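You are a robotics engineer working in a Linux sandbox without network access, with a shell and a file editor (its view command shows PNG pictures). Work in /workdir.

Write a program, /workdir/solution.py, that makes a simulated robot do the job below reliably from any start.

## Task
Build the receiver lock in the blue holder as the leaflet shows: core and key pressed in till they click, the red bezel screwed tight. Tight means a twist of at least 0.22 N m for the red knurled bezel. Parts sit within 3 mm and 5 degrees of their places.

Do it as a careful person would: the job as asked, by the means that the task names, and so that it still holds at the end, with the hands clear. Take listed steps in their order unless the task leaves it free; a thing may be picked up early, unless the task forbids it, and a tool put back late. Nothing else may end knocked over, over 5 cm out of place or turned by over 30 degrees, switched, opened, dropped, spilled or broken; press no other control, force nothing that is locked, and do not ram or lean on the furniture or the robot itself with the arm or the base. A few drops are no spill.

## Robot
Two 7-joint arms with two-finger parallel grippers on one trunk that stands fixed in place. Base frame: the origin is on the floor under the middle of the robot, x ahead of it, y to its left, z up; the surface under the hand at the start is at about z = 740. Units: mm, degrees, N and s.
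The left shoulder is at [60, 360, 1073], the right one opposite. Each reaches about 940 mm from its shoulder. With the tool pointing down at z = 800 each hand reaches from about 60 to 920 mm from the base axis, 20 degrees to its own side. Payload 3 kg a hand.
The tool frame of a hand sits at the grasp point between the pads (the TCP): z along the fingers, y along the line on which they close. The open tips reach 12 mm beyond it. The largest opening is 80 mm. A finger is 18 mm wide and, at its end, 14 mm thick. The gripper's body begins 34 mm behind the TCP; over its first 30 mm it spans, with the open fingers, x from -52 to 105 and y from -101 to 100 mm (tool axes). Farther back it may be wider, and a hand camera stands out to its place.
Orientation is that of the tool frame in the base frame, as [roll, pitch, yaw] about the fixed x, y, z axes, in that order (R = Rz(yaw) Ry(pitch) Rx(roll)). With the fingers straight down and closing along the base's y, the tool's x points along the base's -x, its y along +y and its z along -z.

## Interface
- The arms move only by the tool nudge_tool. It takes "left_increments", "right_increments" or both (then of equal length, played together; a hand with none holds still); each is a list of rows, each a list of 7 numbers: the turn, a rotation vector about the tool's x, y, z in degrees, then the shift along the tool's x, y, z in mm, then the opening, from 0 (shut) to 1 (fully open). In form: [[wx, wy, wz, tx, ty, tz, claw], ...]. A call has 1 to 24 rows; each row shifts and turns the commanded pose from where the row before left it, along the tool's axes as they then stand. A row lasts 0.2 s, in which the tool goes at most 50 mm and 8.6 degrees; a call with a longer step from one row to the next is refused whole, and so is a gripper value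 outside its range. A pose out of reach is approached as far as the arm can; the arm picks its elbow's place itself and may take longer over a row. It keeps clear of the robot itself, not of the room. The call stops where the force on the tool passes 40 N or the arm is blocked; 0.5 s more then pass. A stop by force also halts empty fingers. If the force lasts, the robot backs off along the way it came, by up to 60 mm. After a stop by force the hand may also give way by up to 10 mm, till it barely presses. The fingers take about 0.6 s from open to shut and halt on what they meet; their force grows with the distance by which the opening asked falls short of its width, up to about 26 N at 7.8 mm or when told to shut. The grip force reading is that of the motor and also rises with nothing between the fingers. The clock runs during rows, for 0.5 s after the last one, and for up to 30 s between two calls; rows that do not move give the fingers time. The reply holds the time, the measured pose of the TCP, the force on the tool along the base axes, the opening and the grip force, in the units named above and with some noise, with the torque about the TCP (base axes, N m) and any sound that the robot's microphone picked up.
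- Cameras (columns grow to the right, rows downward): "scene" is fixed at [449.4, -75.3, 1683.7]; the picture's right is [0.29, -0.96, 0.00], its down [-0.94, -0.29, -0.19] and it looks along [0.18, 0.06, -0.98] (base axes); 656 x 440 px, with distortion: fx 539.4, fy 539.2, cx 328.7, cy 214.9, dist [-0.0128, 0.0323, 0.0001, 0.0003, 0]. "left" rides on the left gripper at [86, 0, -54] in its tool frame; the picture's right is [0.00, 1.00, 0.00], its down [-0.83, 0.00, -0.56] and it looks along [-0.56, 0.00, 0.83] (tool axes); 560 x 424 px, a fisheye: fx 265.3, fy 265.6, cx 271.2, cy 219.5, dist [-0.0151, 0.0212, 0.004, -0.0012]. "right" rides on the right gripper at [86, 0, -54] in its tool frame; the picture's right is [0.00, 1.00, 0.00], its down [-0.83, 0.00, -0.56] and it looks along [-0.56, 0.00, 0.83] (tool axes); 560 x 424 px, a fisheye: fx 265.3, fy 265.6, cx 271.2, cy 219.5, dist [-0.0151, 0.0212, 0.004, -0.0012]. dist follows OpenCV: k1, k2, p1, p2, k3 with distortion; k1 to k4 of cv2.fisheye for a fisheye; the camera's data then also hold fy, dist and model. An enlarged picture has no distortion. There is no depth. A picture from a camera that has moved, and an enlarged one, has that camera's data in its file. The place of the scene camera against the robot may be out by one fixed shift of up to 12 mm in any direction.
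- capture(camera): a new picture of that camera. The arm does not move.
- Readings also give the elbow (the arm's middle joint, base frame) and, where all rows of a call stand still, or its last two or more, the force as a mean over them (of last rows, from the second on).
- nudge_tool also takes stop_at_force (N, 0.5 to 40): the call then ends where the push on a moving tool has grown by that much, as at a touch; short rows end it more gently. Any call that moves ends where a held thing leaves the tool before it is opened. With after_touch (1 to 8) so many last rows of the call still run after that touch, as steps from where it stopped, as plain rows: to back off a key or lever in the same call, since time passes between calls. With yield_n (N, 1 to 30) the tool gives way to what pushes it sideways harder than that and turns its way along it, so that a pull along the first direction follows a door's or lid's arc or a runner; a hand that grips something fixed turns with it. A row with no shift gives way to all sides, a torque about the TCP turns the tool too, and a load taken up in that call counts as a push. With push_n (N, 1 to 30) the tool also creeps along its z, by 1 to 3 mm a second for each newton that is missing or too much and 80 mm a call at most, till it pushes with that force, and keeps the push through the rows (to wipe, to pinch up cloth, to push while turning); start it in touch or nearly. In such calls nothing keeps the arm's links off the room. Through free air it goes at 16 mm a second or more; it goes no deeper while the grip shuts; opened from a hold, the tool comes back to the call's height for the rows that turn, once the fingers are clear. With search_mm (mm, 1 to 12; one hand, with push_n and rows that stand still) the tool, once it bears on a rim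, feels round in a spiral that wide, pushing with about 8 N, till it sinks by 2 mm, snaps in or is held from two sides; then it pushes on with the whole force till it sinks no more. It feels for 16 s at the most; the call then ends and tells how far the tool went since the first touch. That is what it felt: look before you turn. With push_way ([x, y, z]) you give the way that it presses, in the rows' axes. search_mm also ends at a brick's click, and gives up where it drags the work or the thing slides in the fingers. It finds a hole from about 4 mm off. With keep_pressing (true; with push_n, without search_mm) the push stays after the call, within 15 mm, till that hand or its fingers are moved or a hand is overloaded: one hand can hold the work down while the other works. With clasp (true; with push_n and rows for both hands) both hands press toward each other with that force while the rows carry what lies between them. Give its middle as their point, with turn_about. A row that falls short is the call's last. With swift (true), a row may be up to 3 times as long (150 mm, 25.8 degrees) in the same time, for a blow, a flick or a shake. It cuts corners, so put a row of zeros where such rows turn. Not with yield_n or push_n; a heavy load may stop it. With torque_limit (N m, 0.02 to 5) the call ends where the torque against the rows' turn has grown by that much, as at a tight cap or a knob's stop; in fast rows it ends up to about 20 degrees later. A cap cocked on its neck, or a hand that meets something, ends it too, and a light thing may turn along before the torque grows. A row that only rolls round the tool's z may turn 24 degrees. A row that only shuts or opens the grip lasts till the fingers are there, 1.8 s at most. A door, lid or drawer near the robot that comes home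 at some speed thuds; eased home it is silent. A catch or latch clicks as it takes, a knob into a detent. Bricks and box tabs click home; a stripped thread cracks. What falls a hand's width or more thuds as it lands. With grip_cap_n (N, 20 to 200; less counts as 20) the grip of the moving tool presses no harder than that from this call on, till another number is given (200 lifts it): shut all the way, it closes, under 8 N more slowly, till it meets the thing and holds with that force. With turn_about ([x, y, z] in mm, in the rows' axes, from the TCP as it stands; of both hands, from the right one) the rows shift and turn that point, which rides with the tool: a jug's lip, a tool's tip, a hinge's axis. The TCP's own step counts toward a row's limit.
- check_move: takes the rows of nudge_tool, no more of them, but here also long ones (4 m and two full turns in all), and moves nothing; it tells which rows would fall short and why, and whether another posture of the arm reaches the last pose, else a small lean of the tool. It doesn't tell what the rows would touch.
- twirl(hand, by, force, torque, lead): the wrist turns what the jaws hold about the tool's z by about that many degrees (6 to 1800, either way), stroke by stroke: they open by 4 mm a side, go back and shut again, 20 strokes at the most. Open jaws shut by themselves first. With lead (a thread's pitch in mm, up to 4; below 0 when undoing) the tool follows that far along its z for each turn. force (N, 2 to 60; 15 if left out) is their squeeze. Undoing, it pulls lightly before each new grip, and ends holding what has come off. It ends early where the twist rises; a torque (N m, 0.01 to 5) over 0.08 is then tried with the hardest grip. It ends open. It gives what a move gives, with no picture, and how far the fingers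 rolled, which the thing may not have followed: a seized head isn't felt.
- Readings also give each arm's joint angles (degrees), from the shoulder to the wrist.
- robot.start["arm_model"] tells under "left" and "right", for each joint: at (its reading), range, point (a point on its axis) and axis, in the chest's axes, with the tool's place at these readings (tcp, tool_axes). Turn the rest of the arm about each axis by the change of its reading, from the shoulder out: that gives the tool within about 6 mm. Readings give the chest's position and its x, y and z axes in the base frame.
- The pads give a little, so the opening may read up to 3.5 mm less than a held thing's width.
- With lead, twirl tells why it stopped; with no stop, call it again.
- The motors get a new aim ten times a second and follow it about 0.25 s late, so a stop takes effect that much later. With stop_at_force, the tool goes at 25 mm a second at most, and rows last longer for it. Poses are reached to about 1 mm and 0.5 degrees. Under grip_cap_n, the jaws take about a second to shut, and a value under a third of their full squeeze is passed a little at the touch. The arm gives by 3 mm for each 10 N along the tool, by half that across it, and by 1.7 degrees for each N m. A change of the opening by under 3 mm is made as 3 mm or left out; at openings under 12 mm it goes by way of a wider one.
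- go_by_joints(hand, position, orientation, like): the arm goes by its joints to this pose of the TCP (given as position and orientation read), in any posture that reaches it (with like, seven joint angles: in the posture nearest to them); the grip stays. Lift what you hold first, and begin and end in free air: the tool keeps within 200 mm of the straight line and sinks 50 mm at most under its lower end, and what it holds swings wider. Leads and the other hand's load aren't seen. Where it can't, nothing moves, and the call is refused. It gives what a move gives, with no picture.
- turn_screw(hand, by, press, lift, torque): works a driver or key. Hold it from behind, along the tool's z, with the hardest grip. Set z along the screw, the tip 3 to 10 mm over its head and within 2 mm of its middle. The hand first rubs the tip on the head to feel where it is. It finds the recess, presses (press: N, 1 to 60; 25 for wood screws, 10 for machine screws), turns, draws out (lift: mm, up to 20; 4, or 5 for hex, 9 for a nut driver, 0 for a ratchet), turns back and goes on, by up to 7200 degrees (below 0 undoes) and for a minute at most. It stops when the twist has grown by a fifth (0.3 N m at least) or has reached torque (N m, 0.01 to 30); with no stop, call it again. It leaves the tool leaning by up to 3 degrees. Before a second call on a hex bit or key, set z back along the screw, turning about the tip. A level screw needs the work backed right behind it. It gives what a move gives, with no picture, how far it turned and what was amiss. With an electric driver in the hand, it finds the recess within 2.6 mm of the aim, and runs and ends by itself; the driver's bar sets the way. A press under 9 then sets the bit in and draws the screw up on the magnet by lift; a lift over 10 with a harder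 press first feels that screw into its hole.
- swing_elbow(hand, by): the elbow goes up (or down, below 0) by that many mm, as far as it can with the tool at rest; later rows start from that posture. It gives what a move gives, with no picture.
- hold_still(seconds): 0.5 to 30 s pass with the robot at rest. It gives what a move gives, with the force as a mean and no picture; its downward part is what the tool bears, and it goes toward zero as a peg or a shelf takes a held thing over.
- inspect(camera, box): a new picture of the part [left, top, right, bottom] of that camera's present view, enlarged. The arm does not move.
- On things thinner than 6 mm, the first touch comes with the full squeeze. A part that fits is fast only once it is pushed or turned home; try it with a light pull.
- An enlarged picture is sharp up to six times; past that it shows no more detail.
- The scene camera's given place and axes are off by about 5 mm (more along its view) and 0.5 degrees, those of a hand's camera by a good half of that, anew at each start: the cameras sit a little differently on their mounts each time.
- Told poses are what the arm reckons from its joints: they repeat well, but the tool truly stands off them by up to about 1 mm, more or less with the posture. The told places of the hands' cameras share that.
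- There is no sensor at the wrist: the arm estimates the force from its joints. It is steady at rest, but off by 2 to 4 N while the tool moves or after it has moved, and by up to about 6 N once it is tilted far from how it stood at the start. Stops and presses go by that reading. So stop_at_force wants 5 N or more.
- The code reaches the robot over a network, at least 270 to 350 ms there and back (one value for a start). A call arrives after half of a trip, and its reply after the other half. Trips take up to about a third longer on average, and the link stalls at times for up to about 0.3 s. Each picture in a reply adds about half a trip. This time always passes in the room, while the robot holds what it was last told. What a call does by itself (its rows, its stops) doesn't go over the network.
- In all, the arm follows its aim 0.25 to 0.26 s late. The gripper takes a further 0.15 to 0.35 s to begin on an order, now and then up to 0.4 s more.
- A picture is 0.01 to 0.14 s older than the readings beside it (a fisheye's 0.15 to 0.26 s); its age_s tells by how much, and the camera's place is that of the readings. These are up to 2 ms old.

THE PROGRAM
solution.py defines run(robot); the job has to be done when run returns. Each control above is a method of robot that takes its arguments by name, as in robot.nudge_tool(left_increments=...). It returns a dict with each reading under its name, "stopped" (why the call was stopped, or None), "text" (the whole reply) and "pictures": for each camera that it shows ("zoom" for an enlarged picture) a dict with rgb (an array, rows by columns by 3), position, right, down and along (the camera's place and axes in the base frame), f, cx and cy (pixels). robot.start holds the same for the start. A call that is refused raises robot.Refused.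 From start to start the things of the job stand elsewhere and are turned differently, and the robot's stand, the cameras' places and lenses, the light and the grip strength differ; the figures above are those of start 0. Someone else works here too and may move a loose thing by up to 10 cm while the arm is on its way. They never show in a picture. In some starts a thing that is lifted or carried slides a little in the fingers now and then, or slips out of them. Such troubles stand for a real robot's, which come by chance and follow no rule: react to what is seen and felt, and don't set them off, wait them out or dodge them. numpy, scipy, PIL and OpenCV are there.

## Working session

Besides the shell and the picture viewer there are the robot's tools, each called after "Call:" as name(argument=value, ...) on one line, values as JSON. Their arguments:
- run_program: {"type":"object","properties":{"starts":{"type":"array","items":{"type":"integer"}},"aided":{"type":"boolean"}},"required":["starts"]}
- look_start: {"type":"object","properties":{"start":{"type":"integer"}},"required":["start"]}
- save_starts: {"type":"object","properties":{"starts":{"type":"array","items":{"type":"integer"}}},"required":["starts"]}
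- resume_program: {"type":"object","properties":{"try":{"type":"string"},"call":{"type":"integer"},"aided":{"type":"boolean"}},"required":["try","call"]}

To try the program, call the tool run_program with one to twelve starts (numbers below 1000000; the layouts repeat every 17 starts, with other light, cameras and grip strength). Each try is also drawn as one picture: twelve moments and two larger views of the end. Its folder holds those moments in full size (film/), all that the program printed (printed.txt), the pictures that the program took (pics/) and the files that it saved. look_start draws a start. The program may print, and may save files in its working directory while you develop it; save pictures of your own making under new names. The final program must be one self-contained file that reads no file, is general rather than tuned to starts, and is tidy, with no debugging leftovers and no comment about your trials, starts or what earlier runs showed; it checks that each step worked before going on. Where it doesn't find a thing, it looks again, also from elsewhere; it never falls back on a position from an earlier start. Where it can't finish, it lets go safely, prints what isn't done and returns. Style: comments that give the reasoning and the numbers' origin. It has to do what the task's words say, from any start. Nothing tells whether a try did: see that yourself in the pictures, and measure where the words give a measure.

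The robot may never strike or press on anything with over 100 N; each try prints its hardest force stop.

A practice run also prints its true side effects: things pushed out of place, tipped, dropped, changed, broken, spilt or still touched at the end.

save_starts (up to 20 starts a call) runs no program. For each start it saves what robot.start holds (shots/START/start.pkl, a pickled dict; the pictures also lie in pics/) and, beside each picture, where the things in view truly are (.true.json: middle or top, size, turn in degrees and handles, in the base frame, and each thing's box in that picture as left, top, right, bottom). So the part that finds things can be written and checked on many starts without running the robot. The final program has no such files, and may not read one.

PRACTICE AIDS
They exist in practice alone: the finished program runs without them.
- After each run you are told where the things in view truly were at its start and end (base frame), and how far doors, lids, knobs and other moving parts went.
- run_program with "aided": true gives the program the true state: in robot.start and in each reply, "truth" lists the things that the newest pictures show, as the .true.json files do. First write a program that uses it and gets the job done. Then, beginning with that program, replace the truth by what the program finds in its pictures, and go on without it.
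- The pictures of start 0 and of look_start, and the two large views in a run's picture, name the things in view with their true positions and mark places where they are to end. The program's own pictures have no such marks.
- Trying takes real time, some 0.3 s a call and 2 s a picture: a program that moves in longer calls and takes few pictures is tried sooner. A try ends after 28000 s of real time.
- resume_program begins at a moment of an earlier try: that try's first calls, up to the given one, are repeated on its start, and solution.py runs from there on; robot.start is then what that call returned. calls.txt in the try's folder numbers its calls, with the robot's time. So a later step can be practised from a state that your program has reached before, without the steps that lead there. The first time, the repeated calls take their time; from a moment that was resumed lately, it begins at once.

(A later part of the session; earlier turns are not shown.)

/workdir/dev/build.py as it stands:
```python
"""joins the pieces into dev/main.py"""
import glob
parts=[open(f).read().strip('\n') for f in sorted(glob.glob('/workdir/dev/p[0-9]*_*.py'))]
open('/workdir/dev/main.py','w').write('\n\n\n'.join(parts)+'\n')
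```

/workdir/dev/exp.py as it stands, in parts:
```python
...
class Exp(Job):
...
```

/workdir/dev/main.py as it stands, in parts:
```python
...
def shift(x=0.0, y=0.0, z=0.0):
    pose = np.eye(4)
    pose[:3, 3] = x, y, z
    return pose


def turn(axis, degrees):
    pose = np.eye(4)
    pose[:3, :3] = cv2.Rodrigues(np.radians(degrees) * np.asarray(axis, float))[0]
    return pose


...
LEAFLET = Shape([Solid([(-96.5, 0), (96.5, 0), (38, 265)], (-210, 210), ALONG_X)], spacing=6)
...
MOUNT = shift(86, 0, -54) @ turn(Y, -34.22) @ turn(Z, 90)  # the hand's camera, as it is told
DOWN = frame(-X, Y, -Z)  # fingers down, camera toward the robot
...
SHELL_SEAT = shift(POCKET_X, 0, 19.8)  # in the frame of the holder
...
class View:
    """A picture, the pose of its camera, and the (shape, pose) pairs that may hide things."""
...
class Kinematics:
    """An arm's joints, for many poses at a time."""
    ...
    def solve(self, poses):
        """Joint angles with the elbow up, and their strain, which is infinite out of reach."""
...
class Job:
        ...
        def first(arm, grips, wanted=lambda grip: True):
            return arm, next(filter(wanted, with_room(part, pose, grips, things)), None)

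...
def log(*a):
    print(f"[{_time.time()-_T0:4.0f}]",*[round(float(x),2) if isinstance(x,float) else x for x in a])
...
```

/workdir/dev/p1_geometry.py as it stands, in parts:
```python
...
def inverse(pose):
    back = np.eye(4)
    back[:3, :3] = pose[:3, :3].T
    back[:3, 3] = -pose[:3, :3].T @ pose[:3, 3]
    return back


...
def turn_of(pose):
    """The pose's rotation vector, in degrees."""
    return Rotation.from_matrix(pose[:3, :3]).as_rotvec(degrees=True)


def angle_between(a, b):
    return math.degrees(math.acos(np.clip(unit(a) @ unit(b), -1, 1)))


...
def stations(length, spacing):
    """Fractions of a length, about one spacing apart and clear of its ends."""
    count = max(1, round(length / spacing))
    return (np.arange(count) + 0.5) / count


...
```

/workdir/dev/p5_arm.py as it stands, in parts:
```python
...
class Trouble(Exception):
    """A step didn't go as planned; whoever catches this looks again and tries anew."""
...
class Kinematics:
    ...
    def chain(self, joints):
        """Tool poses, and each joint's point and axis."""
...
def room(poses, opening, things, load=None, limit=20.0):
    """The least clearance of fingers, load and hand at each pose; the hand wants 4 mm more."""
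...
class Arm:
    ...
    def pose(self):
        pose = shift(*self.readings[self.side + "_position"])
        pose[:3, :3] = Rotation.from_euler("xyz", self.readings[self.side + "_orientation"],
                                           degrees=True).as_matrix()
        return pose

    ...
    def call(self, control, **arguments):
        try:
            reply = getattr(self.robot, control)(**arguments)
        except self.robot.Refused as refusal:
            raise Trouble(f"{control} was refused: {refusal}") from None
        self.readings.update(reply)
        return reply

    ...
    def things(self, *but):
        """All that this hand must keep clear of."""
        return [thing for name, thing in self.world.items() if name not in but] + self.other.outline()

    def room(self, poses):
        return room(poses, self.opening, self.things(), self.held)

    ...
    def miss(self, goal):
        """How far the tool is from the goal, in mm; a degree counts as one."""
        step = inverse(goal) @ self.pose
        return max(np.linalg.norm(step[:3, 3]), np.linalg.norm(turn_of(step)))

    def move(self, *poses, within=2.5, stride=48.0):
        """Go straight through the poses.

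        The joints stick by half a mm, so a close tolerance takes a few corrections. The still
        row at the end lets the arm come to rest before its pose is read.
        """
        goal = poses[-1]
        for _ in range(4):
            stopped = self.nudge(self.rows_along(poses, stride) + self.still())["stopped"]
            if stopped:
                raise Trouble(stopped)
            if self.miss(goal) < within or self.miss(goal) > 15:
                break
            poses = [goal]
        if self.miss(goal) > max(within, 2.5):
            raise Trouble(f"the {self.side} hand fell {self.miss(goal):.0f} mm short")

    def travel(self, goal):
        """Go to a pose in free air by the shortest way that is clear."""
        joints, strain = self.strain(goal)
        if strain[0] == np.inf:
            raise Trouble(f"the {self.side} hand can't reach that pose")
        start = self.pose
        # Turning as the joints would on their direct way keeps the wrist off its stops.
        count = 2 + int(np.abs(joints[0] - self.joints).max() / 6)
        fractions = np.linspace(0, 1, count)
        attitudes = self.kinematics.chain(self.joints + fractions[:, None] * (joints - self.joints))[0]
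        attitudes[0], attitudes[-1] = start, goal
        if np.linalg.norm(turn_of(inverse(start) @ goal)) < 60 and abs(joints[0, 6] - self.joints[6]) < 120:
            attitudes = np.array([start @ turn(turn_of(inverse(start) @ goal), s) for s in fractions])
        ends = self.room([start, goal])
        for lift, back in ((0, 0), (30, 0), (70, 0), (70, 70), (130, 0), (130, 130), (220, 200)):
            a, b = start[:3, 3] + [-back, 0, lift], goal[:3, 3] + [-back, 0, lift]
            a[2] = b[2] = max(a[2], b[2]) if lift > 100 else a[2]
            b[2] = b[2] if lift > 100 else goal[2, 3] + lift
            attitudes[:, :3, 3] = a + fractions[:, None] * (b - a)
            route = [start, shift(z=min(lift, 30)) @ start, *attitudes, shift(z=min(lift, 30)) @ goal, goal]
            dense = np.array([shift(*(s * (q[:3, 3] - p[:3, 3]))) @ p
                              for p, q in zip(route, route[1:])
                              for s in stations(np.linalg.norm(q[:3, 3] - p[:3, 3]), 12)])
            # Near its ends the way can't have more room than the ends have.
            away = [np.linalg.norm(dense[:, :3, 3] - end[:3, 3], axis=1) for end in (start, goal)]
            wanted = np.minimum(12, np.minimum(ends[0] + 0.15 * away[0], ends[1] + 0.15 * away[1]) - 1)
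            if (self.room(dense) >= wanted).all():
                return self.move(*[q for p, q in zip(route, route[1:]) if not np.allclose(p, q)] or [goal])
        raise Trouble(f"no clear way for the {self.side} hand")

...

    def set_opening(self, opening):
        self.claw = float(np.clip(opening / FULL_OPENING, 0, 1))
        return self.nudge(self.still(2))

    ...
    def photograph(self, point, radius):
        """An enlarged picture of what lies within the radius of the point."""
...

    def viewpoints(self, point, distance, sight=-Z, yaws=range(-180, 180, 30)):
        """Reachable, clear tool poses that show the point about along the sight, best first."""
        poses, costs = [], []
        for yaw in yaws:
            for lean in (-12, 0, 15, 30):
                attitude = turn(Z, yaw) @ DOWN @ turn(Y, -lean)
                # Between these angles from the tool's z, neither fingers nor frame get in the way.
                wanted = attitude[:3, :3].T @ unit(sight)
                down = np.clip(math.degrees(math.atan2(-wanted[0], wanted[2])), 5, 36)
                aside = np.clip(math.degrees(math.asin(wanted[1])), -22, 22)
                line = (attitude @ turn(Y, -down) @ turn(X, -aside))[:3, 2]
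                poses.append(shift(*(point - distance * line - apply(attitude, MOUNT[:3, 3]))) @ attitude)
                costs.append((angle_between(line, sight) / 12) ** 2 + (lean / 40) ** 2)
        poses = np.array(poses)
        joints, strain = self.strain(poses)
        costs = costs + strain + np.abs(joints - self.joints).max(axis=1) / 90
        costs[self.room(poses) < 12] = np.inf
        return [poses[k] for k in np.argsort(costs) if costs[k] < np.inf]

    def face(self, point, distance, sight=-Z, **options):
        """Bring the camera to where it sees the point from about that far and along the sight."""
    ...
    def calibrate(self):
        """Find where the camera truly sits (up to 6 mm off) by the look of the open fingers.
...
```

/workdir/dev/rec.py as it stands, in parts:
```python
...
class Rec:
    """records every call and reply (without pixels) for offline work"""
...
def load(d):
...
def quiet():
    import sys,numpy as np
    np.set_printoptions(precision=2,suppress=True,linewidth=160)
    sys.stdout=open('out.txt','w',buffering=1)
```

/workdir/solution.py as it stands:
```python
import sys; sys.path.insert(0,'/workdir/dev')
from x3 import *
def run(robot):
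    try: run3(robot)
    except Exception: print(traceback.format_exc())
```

View /workdir/tmp/m.png

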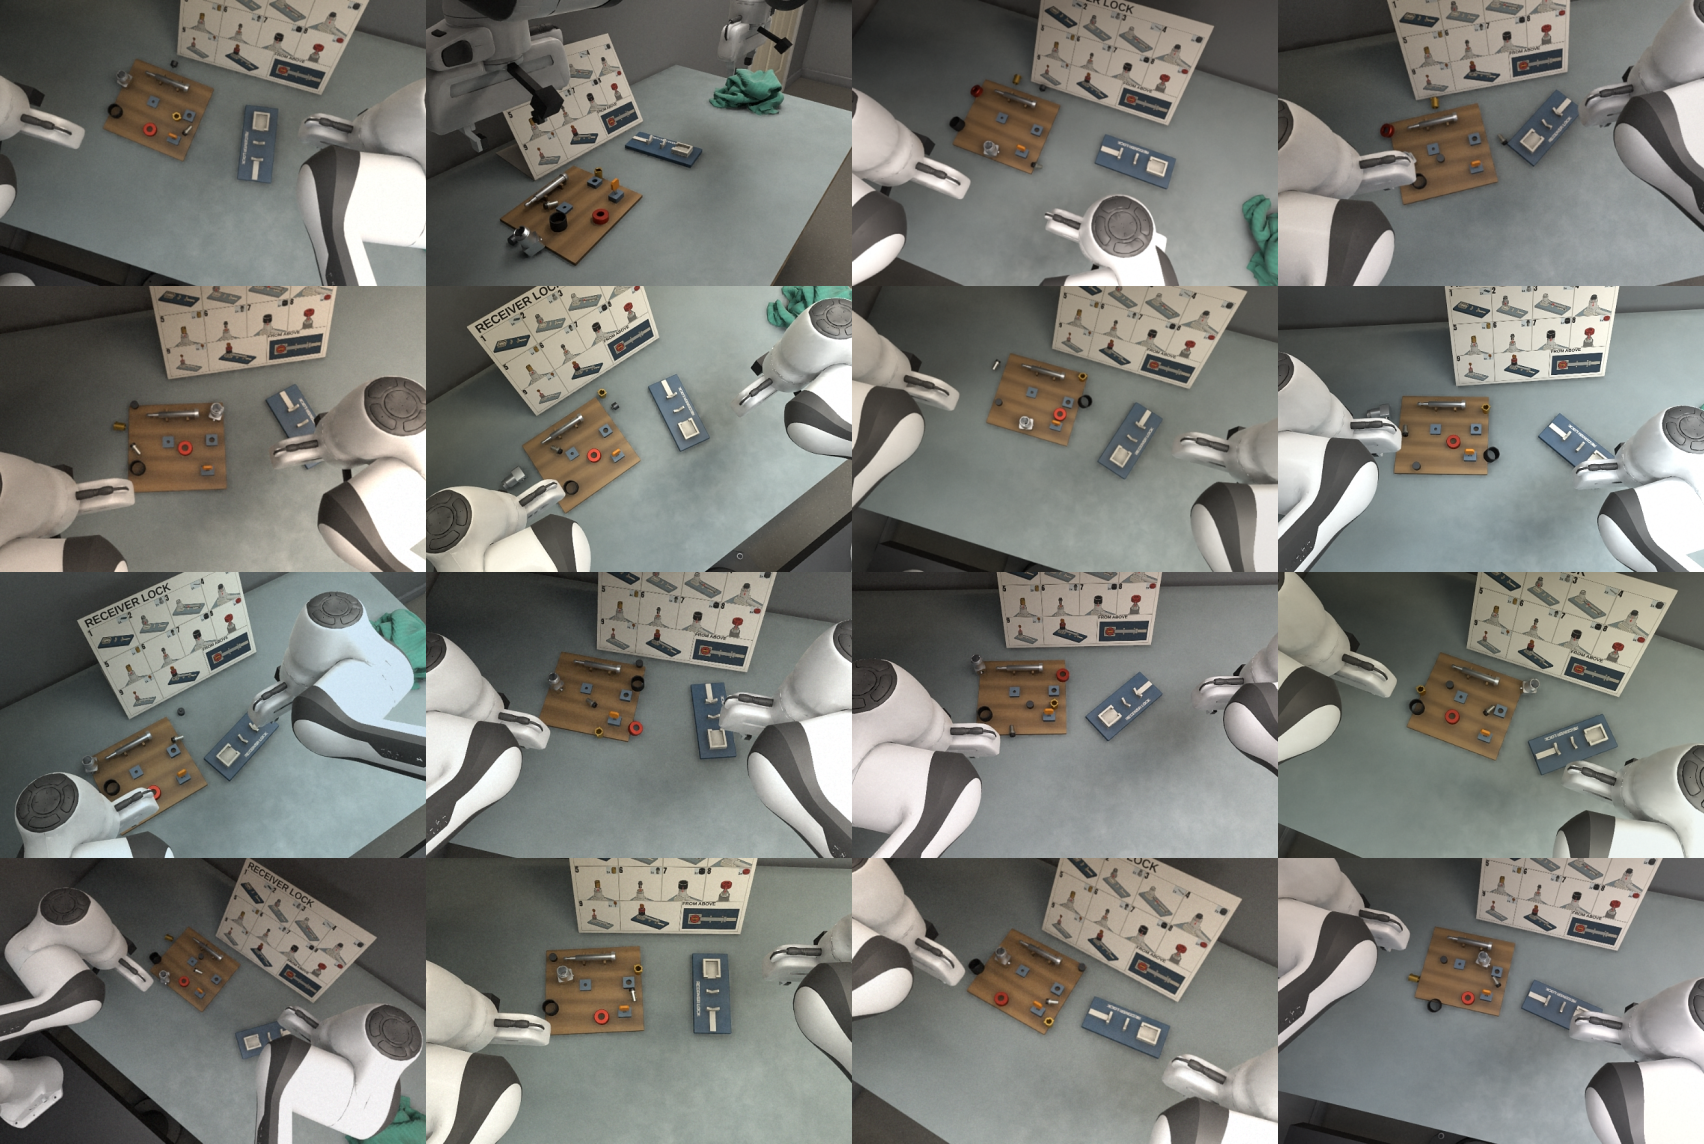

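```bash
cd /workdir; python3 - <<'E'
import sys; sys.path.insert(0,'/workdir/dev')
from rec import load
import numpy as np
L=load('/workdir/runs/011_start0'); 
print({k:np.round(v).tolist() for k,v in L[0][2]['arm_model']['right'].items() if k=='range'})
for side in ('left','right'):
  last=None
  for i,(n,k,o) in enumerate(L):
    if not isinstance(o,dict) or side+'_position' not in o: continue
    J=np.array(o[side+'_joint angles'])
    if last is None or np.abs(J-last).max()>35:
        print(side,i,np.round(o[side+'_position']),np.round(o[side+'_orientation']),np.round(J),np.round(o[side+'_elbow'])); last=J
L=load('/workdir/runs/016_start0'); print(L[-2][2]['text'][-900:])
E
```

```text
{'range': [[-164.0, 164.0], [-99.0, 99.0], [-164.0, 164.0], [6.0, 174.0], [-164.0, 164.0], [-33.0, 179.0], [-209.0, 119.0]]}
left 0 [ 478.  268. 1088.] [ 180.    0. -180.] [  5. -22.   7. 139.   3.  63.  10.] [  18.  353. 1397.]
left 6 [728. 336. 896.] [-180.  -12. -120.] [-0. 35.  0. 93. 12. 58. 53.] [ 310.  361. 1283.]
left 11 [692. 271. 865.] [-180.   -0.  156.] [ -2.  31.  10. 107.  -8.  43. -11.] [ 294.  352. 1301.]
left 23 [ 690. -116.  860.] [180.   0. 180.] [34. 62.  7. 52. -7. 66. 39.] [ 319.  176. 1148.]
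left 37 [683. 162. 887.] [ 180.    0. -180.] [ 12.  31.   6. 103.  -4.  46.  21.] [ 286.  302. 1302.]
left 40 [704. 160. 838.] [165.  -0.  84.] [  1.  37.  16. 108. -31.  24. -56.] [ 312.  333. 1279.]
left 57 [468.  -1. 825.] [-180.    0. -142.] [ 47.  24.  -5. 128.   4.  28.  77.] [ 203.  218. 1330.]
left 69 [ 600. -130.  827.] [-177.    2. -170.] [41. 47.  1. 85. -2. 44. 53.] [ 275.  168. 1226.]
left 96 [761. 163. 824.] [-180.   12.  176.] [17. 45. -1. 93. -4. 30. 16.] [ 330.  281. 1239.]
left 110 [541.  -1. 850.] [-162.   42.  117.] [-30.  52.  60. 130.   6.   6. -63.] [ 333.  433. 1236.]
left 123 [ 400.  481. 1051.] [-180.   -0. -180.] [-144.   50.  130.  151.  -38.   72.   13.] [ -73.  533. 1317.]
left 138 [641. 201. 882.] [ 175.  -20. -124.] [-31.  41.  48. 104. -16.  60.  77.] [ 306.  438. 1274.]
left 143 [ 402.  481. 1050.] [-180.   -0. -180.] [-51. -36.  30. 152.  19.  62. -36.] [   9.  234. 1370.]
left 170 [671. 102. 858.] [ 180.  -12. -150.] [-14.  49.  44.  92. -26.  60.  65.] [ 343.  374. 1235.]
left 175 [606.  65. 837.] [-175.    1.   55.] [-24.  57.  61. 104. -56.  63. -65.] [ 351.  410. 1213.]
left 176 [613.  64. 834.] [-180.    0.  -22.] [ -29.   64.   68.  105.  -68.   64. -137.] [ 358.  437. 1183.]
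left 189 [540.  -1. 851.] [161.   4.  70.] [-24.  48.  60. 122. -82.  36. -19.] [ 327.  403. 1256.]
left 208 [ 408.  443. 1037.] [174.  -4. 173.] [-126.   57.  124.  149.  -50.   83.   22.] [ -24.  595. 1284.]
left 226 [603. 343. 871.] [180. -12. -90.] [-60.  34.  58. 128. -27.  38. 106.] [ 227.  508. 1312.]
left 228 [570. 313. 850.] [-180.   -0. -150.] [-58.  34.  61. 132. -49.  41.  68.] [ 233.  502. 1311.]
left 231 [602. 270. 834.] [-180.    0. -112.] [-42.  36.  50. 124. -44.  40. 108.] [ 272.  463. 1299.]
right 0 [ 596. -260. 1082.] [ 180.    0. -180.] [  6.  -1.   5. 118.   0.  63.  10.] [ 136. -345. 1390.]
right 5 [ 400. -481. 1050.] [ 180.    0. -180.] [ -8. -33. -11. 153.  -7.  59. -14.] [ -45. -362. 1382.]
right 113 [570. -74. 890.] [ 122.  -14. -165.] [ 14.  30.   1. 112.  64.  71. -34.] [ 284. -304. 1305.]
right 125 [ 690. -117.  890.] [ 179.   -0. -132.] [ 34.  35. -16.  97.  12.  50. -34.] [ 277. -238. 1285.]
right 137 [ 401. -480. 1051.] [ 180.   -0. -180.] [ 14. -37. -32. 152. -21.  63.  -2.] [ -61. -436. 1367.]
right 145 [587. -14. 888.] [174.  -4.  -5.] [  44.   28.  -10.  109.   -3.   44. -137.] [ 227. -217. 1315.]
right 146 [634. 103. 849.] [180.   0.  38.] [  37.   49.    2.   78.   -3.   54. -177.] [ 291. -181. 1219.]
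right 157 [ 690. -116.  897.] [-180.    0. -123.] [ 48.  38. -31.  97.  23.  52. -50.] [ 258. -203. 1280.]
right 169 [ 400. -479. 1050.] [ 180.    0. -180.] [ 26. -43. -42. 152. -30.  66.   5.] [ -70. -484. 1346.]
right 192 [ 493. -132.  886.] [119. -59. 141.] [ 115.  -56. -105.  144.   84.   22.  -14.] [ 247. -577. 1230.]
right 197 [519. -51. 857.] [124. -68. 124.] [ 132.  -64. -112.  131.  122.   23.  -40.] [ 316. -532. 1181.]
right 211 [625. -80. 912.] [125.  24. 167.] [ 150.  -38. -121.  119.  106.   11.  -92.] [ 291. -413. 1298.]
right 212 [ 689. -117.  903.] [ 180.    1. -170.] [ 161.  -44. -132.   96.  -38.   57.   32.] [ 326. -385. 1261.]
right 224 [ 449. -416. 1022.] [ 180.    0. -178.] [ 58. -50. -62. 147. -46.  70.  26.] [   7. -583. 1305.]
ft_position: [400.6, 479.0, 1051.3]
left_orientation: [179.9, -0.1, -179.9]
left_wrist_force: [0.2, -2.2, 0.7]
left_ft_torque: [0.11, 0.0, -0.11]
left_opening: 49.7
left_grip_force: 0.1
left_joint angles: [-39.4, -34.1, 19.3, 152.8, 12.2, 60.4, -29.2]
left_elbow: [-9.9, 268.0, 1378.0]
right_position: [754.5, -60.7, 917.0]
right_orientation: [-175.8, 4.1, -176.3]
right_wrist_force: [-2.3, 0.4, 1.1]
right_ft_torque: [-0.01, -0.26, -0.12]
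right_opening: 22.7
right_grip_force: 0.1
right_joint angles: [163.7, -85.7, -88.5, 68.5, -92.4, 93.4, 48.5]
right_elbow: [385.0, -369.0, 1099.0]
right hand out of reach, approached as far as the arm can: row 1 (row 1: joint 1 at its end (1 is at the shoulder); short by 13.0 mm and 7.0 degrees)
right joints allow a turn about the tool's z of: [70.0, -250.0]
chest position: [-0.1, -0.1, 1072.9]
chest axes: [[1.0, 0.0, 0.0], [0.0, 1.0, 0.0], [0.0, 0.0, 1.0]]
```

```bash
cd /workdir
cat > dev/t11.py <<'E'
import sys; sys.path.insert(0,'/workdir/dev')
from main import *
import json,glob,pickle
np.set_printoptions(precision=2,suppress=True,linewidth=160)
for k in range(17):
    T={}
    for f in glob.glob(f'/workdir/shots/{k}/pics/*.true.json'):
        d=json.load(open(f)); d=d if isinstance(d,list) else d.get('things',d)
        for t in d: T[t['name'].split()[-1]]=t
    S=pickle.load(open(f'/workdir/shots/{k}/start.pkl','rb'))
    H=shift(*T['holder']['centre'][:2],740)@turn(Z,T['holder']['yaw']); c=(H@SHELL_SEAT)[:3,3]
    out=[]
    for side,sy in (('right',-360),('left',360)):
        K=Kinematics(S,side)
        st=[K.solve([shift(c[0],c[1],z)@turn(Z,y)@DOWN for y in range(0,360,30)])[1] for z in (800,920)]
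        out.append((side,int(np.hypot(c[0]-60,c[1]-sy)),int(np.isfinite(np.maximum(*st)).sum()),round(np.maximum(*st).min(),2)))
    l=T.get('leaflet'); print(k,c[:2],T['holder']['yaw'],out,l and (l['centre'],l['yaw']),S['left_position'],S['right_position'])
E
python3 dev/t11.py
```

```text
0 [ 688.63 -115.02] -170.0 [('right', 674, 12, np.float64(0.0)), ('left', 787, 11, np.float64(0.15))] None [477.6, 268.4, 1088.4] [595.8, -260.4, 1082.2]
1 [ 643.56 -184.97] 11.0 [('right', 609, 11, np.float64(0.0)), ('left', 798, 11, np.float64(0.62))] None [615.3, 318.3, 1063.7] [551.9, -278.4, 1004.0]
2 [ 740.  -175.5] 90.0 [('right', 704, 11, np.float64(0.0)), ('left', 865, 0, np.float64(inf))] None [468.4, 253.5, 1078.3] [478.5, -82.7, 1008.1]
3 [ 628.4  -175.08] -53.0 [('right', 597, 11, np.float64(0.0)), ('left', 780, 11, np.float64(0.04))] None [508.6, 170.7, 1081.6] [542.1, -295.1, 1083.4]
4 [ 583.31 -222.77] 18.0 [('right', 541, 11, np.float64(0.0)), ('left', 783, 11, np.float64(0.07))] ([913.0, -105.0, 873.0], -92.0) [507.1, 263.9, 1073.9] [526.5, -153.1, 1023.8]
5 [ 598.56 -166.03] -11.0 [('right', 572, 11, np.float64(0.0)), ('left', 752, 11, np.float64(0.0))] None [610.5, 260.3, 991.1] [540.6, -291.1, 984.6]
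6 [567.01 -64.19] -17.0 [('right', 586, 12, np.float64(0.0)), ('left', 661, 12, np.float64(0.0))] None [524.8, 377.0, 1075.0] [556.6, -200.2, 1078.0]
7 [ 563.64 -279.94] 44.0 [('right', 509, 11, np.float64(0.0)), ('left', 814, 0, np.float64(inf))] None [527.7, 244.2, 1054.0] [461.6, -248.5, 984.3]
8 [ 589.19 -146.01] -73.0 [('right', 570, 11, np.float64(0.0)), ('left', 732, 11, np.float64(0.0))] ([919.0, -183.0, 873.0], -90.0) [514.2, 162.4, 986.7] [540.2, -252.1, 1031.4]
9 [602.73 -80.85] 16.0 [('right', 610, 12, np.float64(0.0)), ('left', 699, 12, np.float64(0.0))] None [428.6, 333.6, 1015.8] [505.2, -134.0, 1069.0]
10 [695.04 -79.95] -50.0 [('right', 694, 12, np.float64(0.0)), ('left', 772, 12, np.float64(0.0))] None [532.7, 248.2, 1039.2] [619.4, -291.8, 1007.0]
11 [ 748.72 -222.4 ] 131.0 [('right', 702, 11, np.float64(0.0)), ('left', 901, 0, np.float64(inf))] None [599.6, 264.0, 1060.0] [569.7, -234.5, 1046.8]
12 [ 578.48 -109.2 ] -36.0 [('right', 575, 11, np.float64(0.0)), ('left', 699, 11, np.float64(0.0))] ([909.0, 17.0, 873.0], -88.0) [488.9, 267.2, 1034.5] [610.7, -202.6, 1076.1]
13 [ 719.49 -139.  ] -179.0 [('right', 695, 11, np.float64(0.0)), ('left', 826, 0, np.float64(inf))] None [486.8, 267.6, 1031.3] [604.3, -260.9, 1043.6]
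14 [787.01 -89.19] 96.0 [('right', 775, 11, np.float64(0.0)), ('left', 854, 0, np.float64(inf))] None [600.3, 342.5, 1035.3] [617.0, -218.3, 1085.0]
15 [ 601.05 -185.24] 78.0 [('right', 568, 11, np.float64(0.0)), ('left', 768, 11, np.float64(0.0))] None [575.3, 308.8, 1076.1] [492.0, -192.1, 1067.6]
16 [725.05   8.96] -140.0 [('right', 760, 12, np.float64(0.0)), ('left', 752, 12, np.float64(0.0))] ([959.0, 50.0, 873.0], -92.0) [495.5, 414.7, 992.0] [615.6, -114.2, 1027.8]
```

```bash
cd /workdir; python3 - <<'E'
s=open('dev/p5_arm.py').read()
a=s.index('    def travel(self, goal):'); b=s.index('    def set_opening(self, opening):')
s=s[:a]+'''    def is_clear(self, route, margin):
        """Whether the straight ways through these poses keep the margin, where the ends allow."""
        dense = np.array([shift(*(s * (q[:3, 3] - p[:3, 3]))) @ p
                          @ turn(turn_of(inverse(p) @ q), s) for p, q in zip(route, route[1:])
                          for s in stations(distance_between(p, q), 10)])
        ends = np.array([route[0], route[-1]])
        away = np.array([[distance_between(end, pose) for pose in dense] for end in ends])
        wanted = (self.room(ends)[:, None] + 0.15 * away - 1).min(axis=0)
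        return (self.room(dense) >= np.minimum(wanted, margin)).all()

    def travel(self, goal):
        """Go to a pose in free air, by the lowest way that is clear.

        Far moves go by the joints, to the posture that was planned; in a long series of rows
        the shoulder would wind itself up to its stop.
        """
        start = self.pose
        heights = max(start[2, 3], goal[2, 3]) + np.array([40, 90, 150, 150, 230])
        vias = [(start, goal)] + [
            [shift(-back, 0, max(0, min(height, 1090) - pose[2, 3])) @ pose for pose in (start, goal)]
            for height, back in zip([min(start[2, 3], goal[2, 3]) + 100, *heights],
                                    (0, 0, 0, 0, 100, 150))]
        joints, strain = self.strain([b for _, b in vias])
        if strain[0] == np.inf:
            raise Trouble(f"the {self.side} hand can't reach that pose")
        far = np.abs(joints[0] - self.joints).max() > 50
        for (a, b), posture in zip(np.array(vias)[strain < np.inf], joints[strain < np.inf]):
            if not far:
                if self.is_clear([start, a, b, goal], 12):
                    return self.move(a, b, goal)
                continue
            fractions = np.linspace(0, 1, 30)[:, None]
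            swing = self.kinematics.chain(self.joints + fractions * (posture - self.joints))[0]
            swing[:, :3, 3] += (1 - fractions) * (a - start)[:3, 3]
            if room(swing, self.opening, self.things(), self.held, limit=36).min() > 35 \\
                    and self.is_clear([start, a], 12) and self.is_clear([b, goal], 12):
                self.move(a)
                self.swing(b, posture)
                return self.move(goal)
        raise Trouble(f"no clear way for the {self.side} hand")

    def swing(self, goal, posture):
        attitude = Rotation.from_matrix(goal[:3, :3]).as_euler("xyz", degrees=True)
        reply = self.call("go_by_joints", hand=self.side, position=goal[:3, 3].tolist(),
                          orientation=attitude.tolist(), like=posture.tolist())
        log("swung", self.side, reply["time_s"], self.miss(goal), self.joints - posture)
        if reply["stopped"]:
            raise Trouble(reply["stopped"])

    def park(self):
        """Wait high at the robot's side, clear of the work and of the other arm."""
        spot = shift(440, 500 if self.side == "left" else -500, 1030) @ DOWN
        if self.miss(spot) > 10:
            self.travel(spot)

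'''+s[b:]
s=s.replace('''        step = inverse(goal) @ self.pose
        return max(np.linalg.norm(step[:3, 3]), np.linalg.norm(turn_of(step)))
''','''        return distance_between(self.pose, goal)
''').replace('''        """How far the tool is from the goal, in mm; a degree counts as one."""
''','')
s=s.replace('''        goal = poses[-1]
        for _ in range(4):
''','''        goal = poses[-1]
        if all(self.miss(pose) < within for pose in poses):
            return
        for _ in range(4):
''')
s=s.replace('''    def viewpoints(self, point, distance, sight=-Z, yaws=range(-180, 180, 30)):
        """Reachable, clear tool poses that show the point about along the sight, best first."""
        poses, costs = [], []
        for yaw in yaws:''','''    def viewpoints(self, point, distance, sight=-Z, span=12):
        """Reachable, clear tool poses that show the point about along the sight, best first.

        All within the span, in degrees, around the point is to be in the picture.
        """
        poses, costs = [], []
        for yaw in range(-180, 180, 30):''').replace("5, 36)","span - 8, 47 - span)").replace("-22, 22)","span - 34, 34 - span)")
open('dev/p5_arm.py','w').write(s)
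s=open('dev/p1_geometry.py').read()
s=s.replace('''def angle_between(a, b):''','''def distance_between(a, b):
    """How far two poses are apart, in mm; a degree counts as one."""
    step = inverse(a) @ b
    return max(np.linalg.norm(step[:3, 3]), np.linalg.norm(turn_of(step)))


def angle_between(a, b):''')
open('dev/p1_geometry.py','w').write(s)
E
python3 dev/build.py
cat > dev/x4.py <<'E'
from exp import *
def run4(robot):
    quiet(); robot=Rec(robot); j=Exp(robot); out=[]
    j.world['leaflet']=(LEAFLET,shift(900,0,740)@turn(Z,-90))
    for a in j.arms: f=a.calibrate(); log('cal',f.share,(inverse(MOUNT)@a.mount)[:3,3])
    for a,p in ((j.arms[0],(690,-170,749)),(j.arms[1],(700,230,749))):
        a.other.park(); p=np.array(p,float); a.face(p,420,span=25); log(a.side,a.pose[:3,3],a.pose[:3,2],(a.pose@a.mount)[:3,3],a.joints)
        r=a.call('capture',camera=a.side); pic=r['pictures'][a.side]
        V=[View(pic,a.pose@a.mount)]+[a.photograph(p+[dx,dy,0],135) for dx in (-105,105) for dy in (-105,105)]
        out.append((a.side,[({**v.lens,'rgb':cv2.imencode('.png',v.rgb)[1]},v.pose) for v in V],a.pose,a.opening,a.other.pose,r['truth']))
    pickle.dump(out,open('survey.pkl','wb'))
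E
sed -i 's/x3/x4/; s/run3/run4/' solution.py
```

```text
(no output)
```

Call:
run_program(starts=[0,1], aided=true)

```text
start 0: the program ran to its end; ended at 20 s after 18 calls; force stops 0; side effects: none; picture: runs/017_start0/film.png
truly, at the start (base frame, mm): blue lock holder middle [632.0, -125.0, 756.0], turned -170.0 degrees; chrome lock shell middle [692.0, 272.0, 779.0], turned -14.0 degrees; long steel pin middle [725.0, 163.0, 765.0], turned -5.0 degrees; dark plunger middle [779.0, 163.0, 750.0], turned -93.0 degrees; brass barrel middle [635.0, 104.0, 762.0], turned -9.0 degrees; rubber boot middle [603.0, 270.0, 762.0], turned -8.0 degrees; black faced core middle [609.0, 67.0, 758.0], turned -22.0 degrees; red knurled bezel middle [582.0, 164.0, 756.0], turned -95.0 degrees; orange key middle [577.0, 94.0, 775.0], turned -95.0 degrees; receiver parts board middle [647.0, 163.0, 752.0], turned -95.0 degrees
truly, at the end (base frame, mm): blue lock holder middle [632.0, -125.0, 756.0], turned -170.0 degrees; chrome lock shell middle [692.0, 272.0, 779.0], turned -14.0 degrees; long steel pin middle [725.0, 163.0, 765.0], turned -5.0 degrees; dark plunger middle [779.0, 163.0, 750.0], turned -93.0 degrees; brass barrel middle [635.0, 104.0, 762.0], turned -9.0 degrees; rubber boot middle [603.0, 270.0, 762.0], turned -8.0 degrees; black faced core middle [609.0, 67.0, 758.0], turned -22.0 degrees; red knurled bezel middle [582.0, 164.0, 756.0], turned -95.0 degrees; orange key middle [577.0, 94.0, 775.0], turned -95.0 degrees; green t-shirt middle [613.0, -647.0, 781.0], its own corners (two of the hem, then the upper outer ends) [[744.0, -648.0, 743.0], [597.0, -671.0, 742.0], [710.0, -542.0, 741.0], [698.0, -713.0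, 741.0]], the middle of its top edge [483.0, -621.0, 748.0], 13% lying open; receiver parts board middle [647.0, 163.0, 752.0], turned -95.0 degrees; receiver lock leaflet middle [910.0, -45.0, 873.0], turned -90.0 degrees

start 1: the program ran to its end; ended at 21 s after 18 calls; force stops 0; side effects: none; picture: runs/017_start1/film.png
truly, at the start (base frame, mm): blue lock holder middle [700.0, -174.0, 756.0], turned 11.0 degrees; chrome lock shell middle [687.0, 294.0, 775.0], turned -112.0 degrees; long steel pin middle [789.0, 170.0, 765.0], turned 8.0 degrees; dark plunger middle [731.0, 300.0, 750.0], turned 9.0 degrees; brass barrel middle [743.0, 44.0, 762.0], turned -165.0 degrees; rubber boot middle [689.0, 217.0, 762.0], turned 47.0 degrees; black faced core middle [748.0, 191.0, 758.0], turned -103.0 degrees; red knurled bezel middle [636.0, 145.0, 756.0], turned -177.0 degrees; orange key middle [658.0, 73.0, 775.0], turned -84.0 degrees; receiver parts board middle [713.0, 154.0, 752.0], turned -84.0 degrees; green t-shirt middle [663.0, -647.0, 781.0], its own corners (two of the hem, then the upper outer ends) [[794.0, -648.0, 743.0], [647.0, -671.0, 742.0], [759.0, -542.0, 741.0], [748.0, -714.0, 741.0]], the middle of its top edge [532.0, -621.0, 748.0], 13% lying open
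truly, at the end (base frame, mm): blue lock holder middle [700.0, -174.0, 756.0], turned 11.0 degrees; chrome lock shell middle [687.0, 294.0, 775.0], turned -112.0 degrees; long steel pin middle [789.0, 170.0, 765.0], turned 8.0 degrees; dark plunger middle [731.0, 300.0, 750.0], turned 9.0 degrees; brass barrel middle [743.0, 44.0, 762.0], turned -165.0 degrees; rubber boot middle [689.0, 217.0, 762.0], turned 47.0 degrees; black faced core middle [748.0, 191.0, 758.0], turned -103.0 degrees; red knurled bezel middle [636.0, 145.0, 756.0], turned -177.0 degrees; orange key middle [658.0, 73.0, 775.0], turned -84.0 degrees; receiver parts board middle [713.0, 154.0, 752.0], turned -84.0 degrees; green t-shirt middle [663.0, -647.0, 781.0], its own corners (two of the hem, then the upper outer ends) [[794.0, -648.0, 743.0], [647.0, -671.0, 742.0], [759.0, -542.0, 741.0], [748.0, -714.0, 741.0]], the middle of its top edge [532.0, -621.0, 748.0], 13% lying open; receiver lock leaflet middle [955.0, -63.0, 873.0], turned -92.0 degrees
```

```bash
cd /workdir; ls runs | tail -3; cat runs/017_start0/out.txt runs/01[78]_start1/out.txt; cat runs/017_start0/calls.txt
```

```text
016_start0
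017_start0
017_start1
[   2] cal 0.75 [-1.85  0.29 -3.24]
[   4] cal 0.68 [ 1.27  3.39 -2.77]
[   7] right [ 721.6 -188.8 1096.5] [-0.18  0.1  -0.98] [ 656.56 -153.5  1170.18] [ 8.8 31.3  4.8 69.1  5.7 88.3 42.5]
[  12] swung right 14.5 0.95 [ 0.7   0.01 -0.79 -0.04 -0.12  0.03 -0.09]
[  14] swung left 17.4 0.17 [-1.34 -0.17  1.63  0.2  -0.75 -0.13  0.54]
[  14] left [ 699.9  193.8 1096.8] [ 0.    0.21 -0.98] [ 701.07  264.47 1171.47] [ 15.9  21.7   2.3  84.8 -12.7  77.4 -68.6]
[   2] cal 0.73 [-1.8   2.85 -0.87]
[   4] cal 0.71 [ 0.14  2.32 -3.62]
[   7] swung right 9.3 0.41 [-2.12  0.18  2.66 -0.27 -1.07  0.12  0.66]
[   7] right [ 708.5 -201.6 1096.6] [-0.11  0.18 -0.98] [ 671.73 -141.32 1169.18] [ 8.5 23.5  2.6 82.1 10.5 78.7 68.5]
[  13] swung right 15.1 0.67 [ 0.3  -0.   -0.39  0.05  0.08 -0.05 -0.08]
[  15] swung left 18.2 0.89 [-0.83  0.39  1.13 -0.6  -0.35  0.61  0.13]
[  15] left [ 700.5  193.1 1096.3] [-0.01  0.21 -0.98] [ 701.17  265.08 1171.35] [ 16.4  22.2   1.8  84.1 -12.3  78.1 -69. ]
1 1.1 s nudge_tool
2 1.4 s inspect
3 3.1 s nudge_tool
4 3.4 s inspect
5 6.5 s nudge_tool
6 8.8 s nudge_tool
7 9.1 s capture
8 9.6 s inspect
9 10.1 s inspect
10 10.5 s inspect
11 11.0 s inspect
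12 14.5 s go_by_joints
13 17.4 s go_by_joints
14 17.7 s capture
15 18.2 s inspect
16 18.7 s inspect
17 19.2 s inspect
18 19.6 s inspect
```

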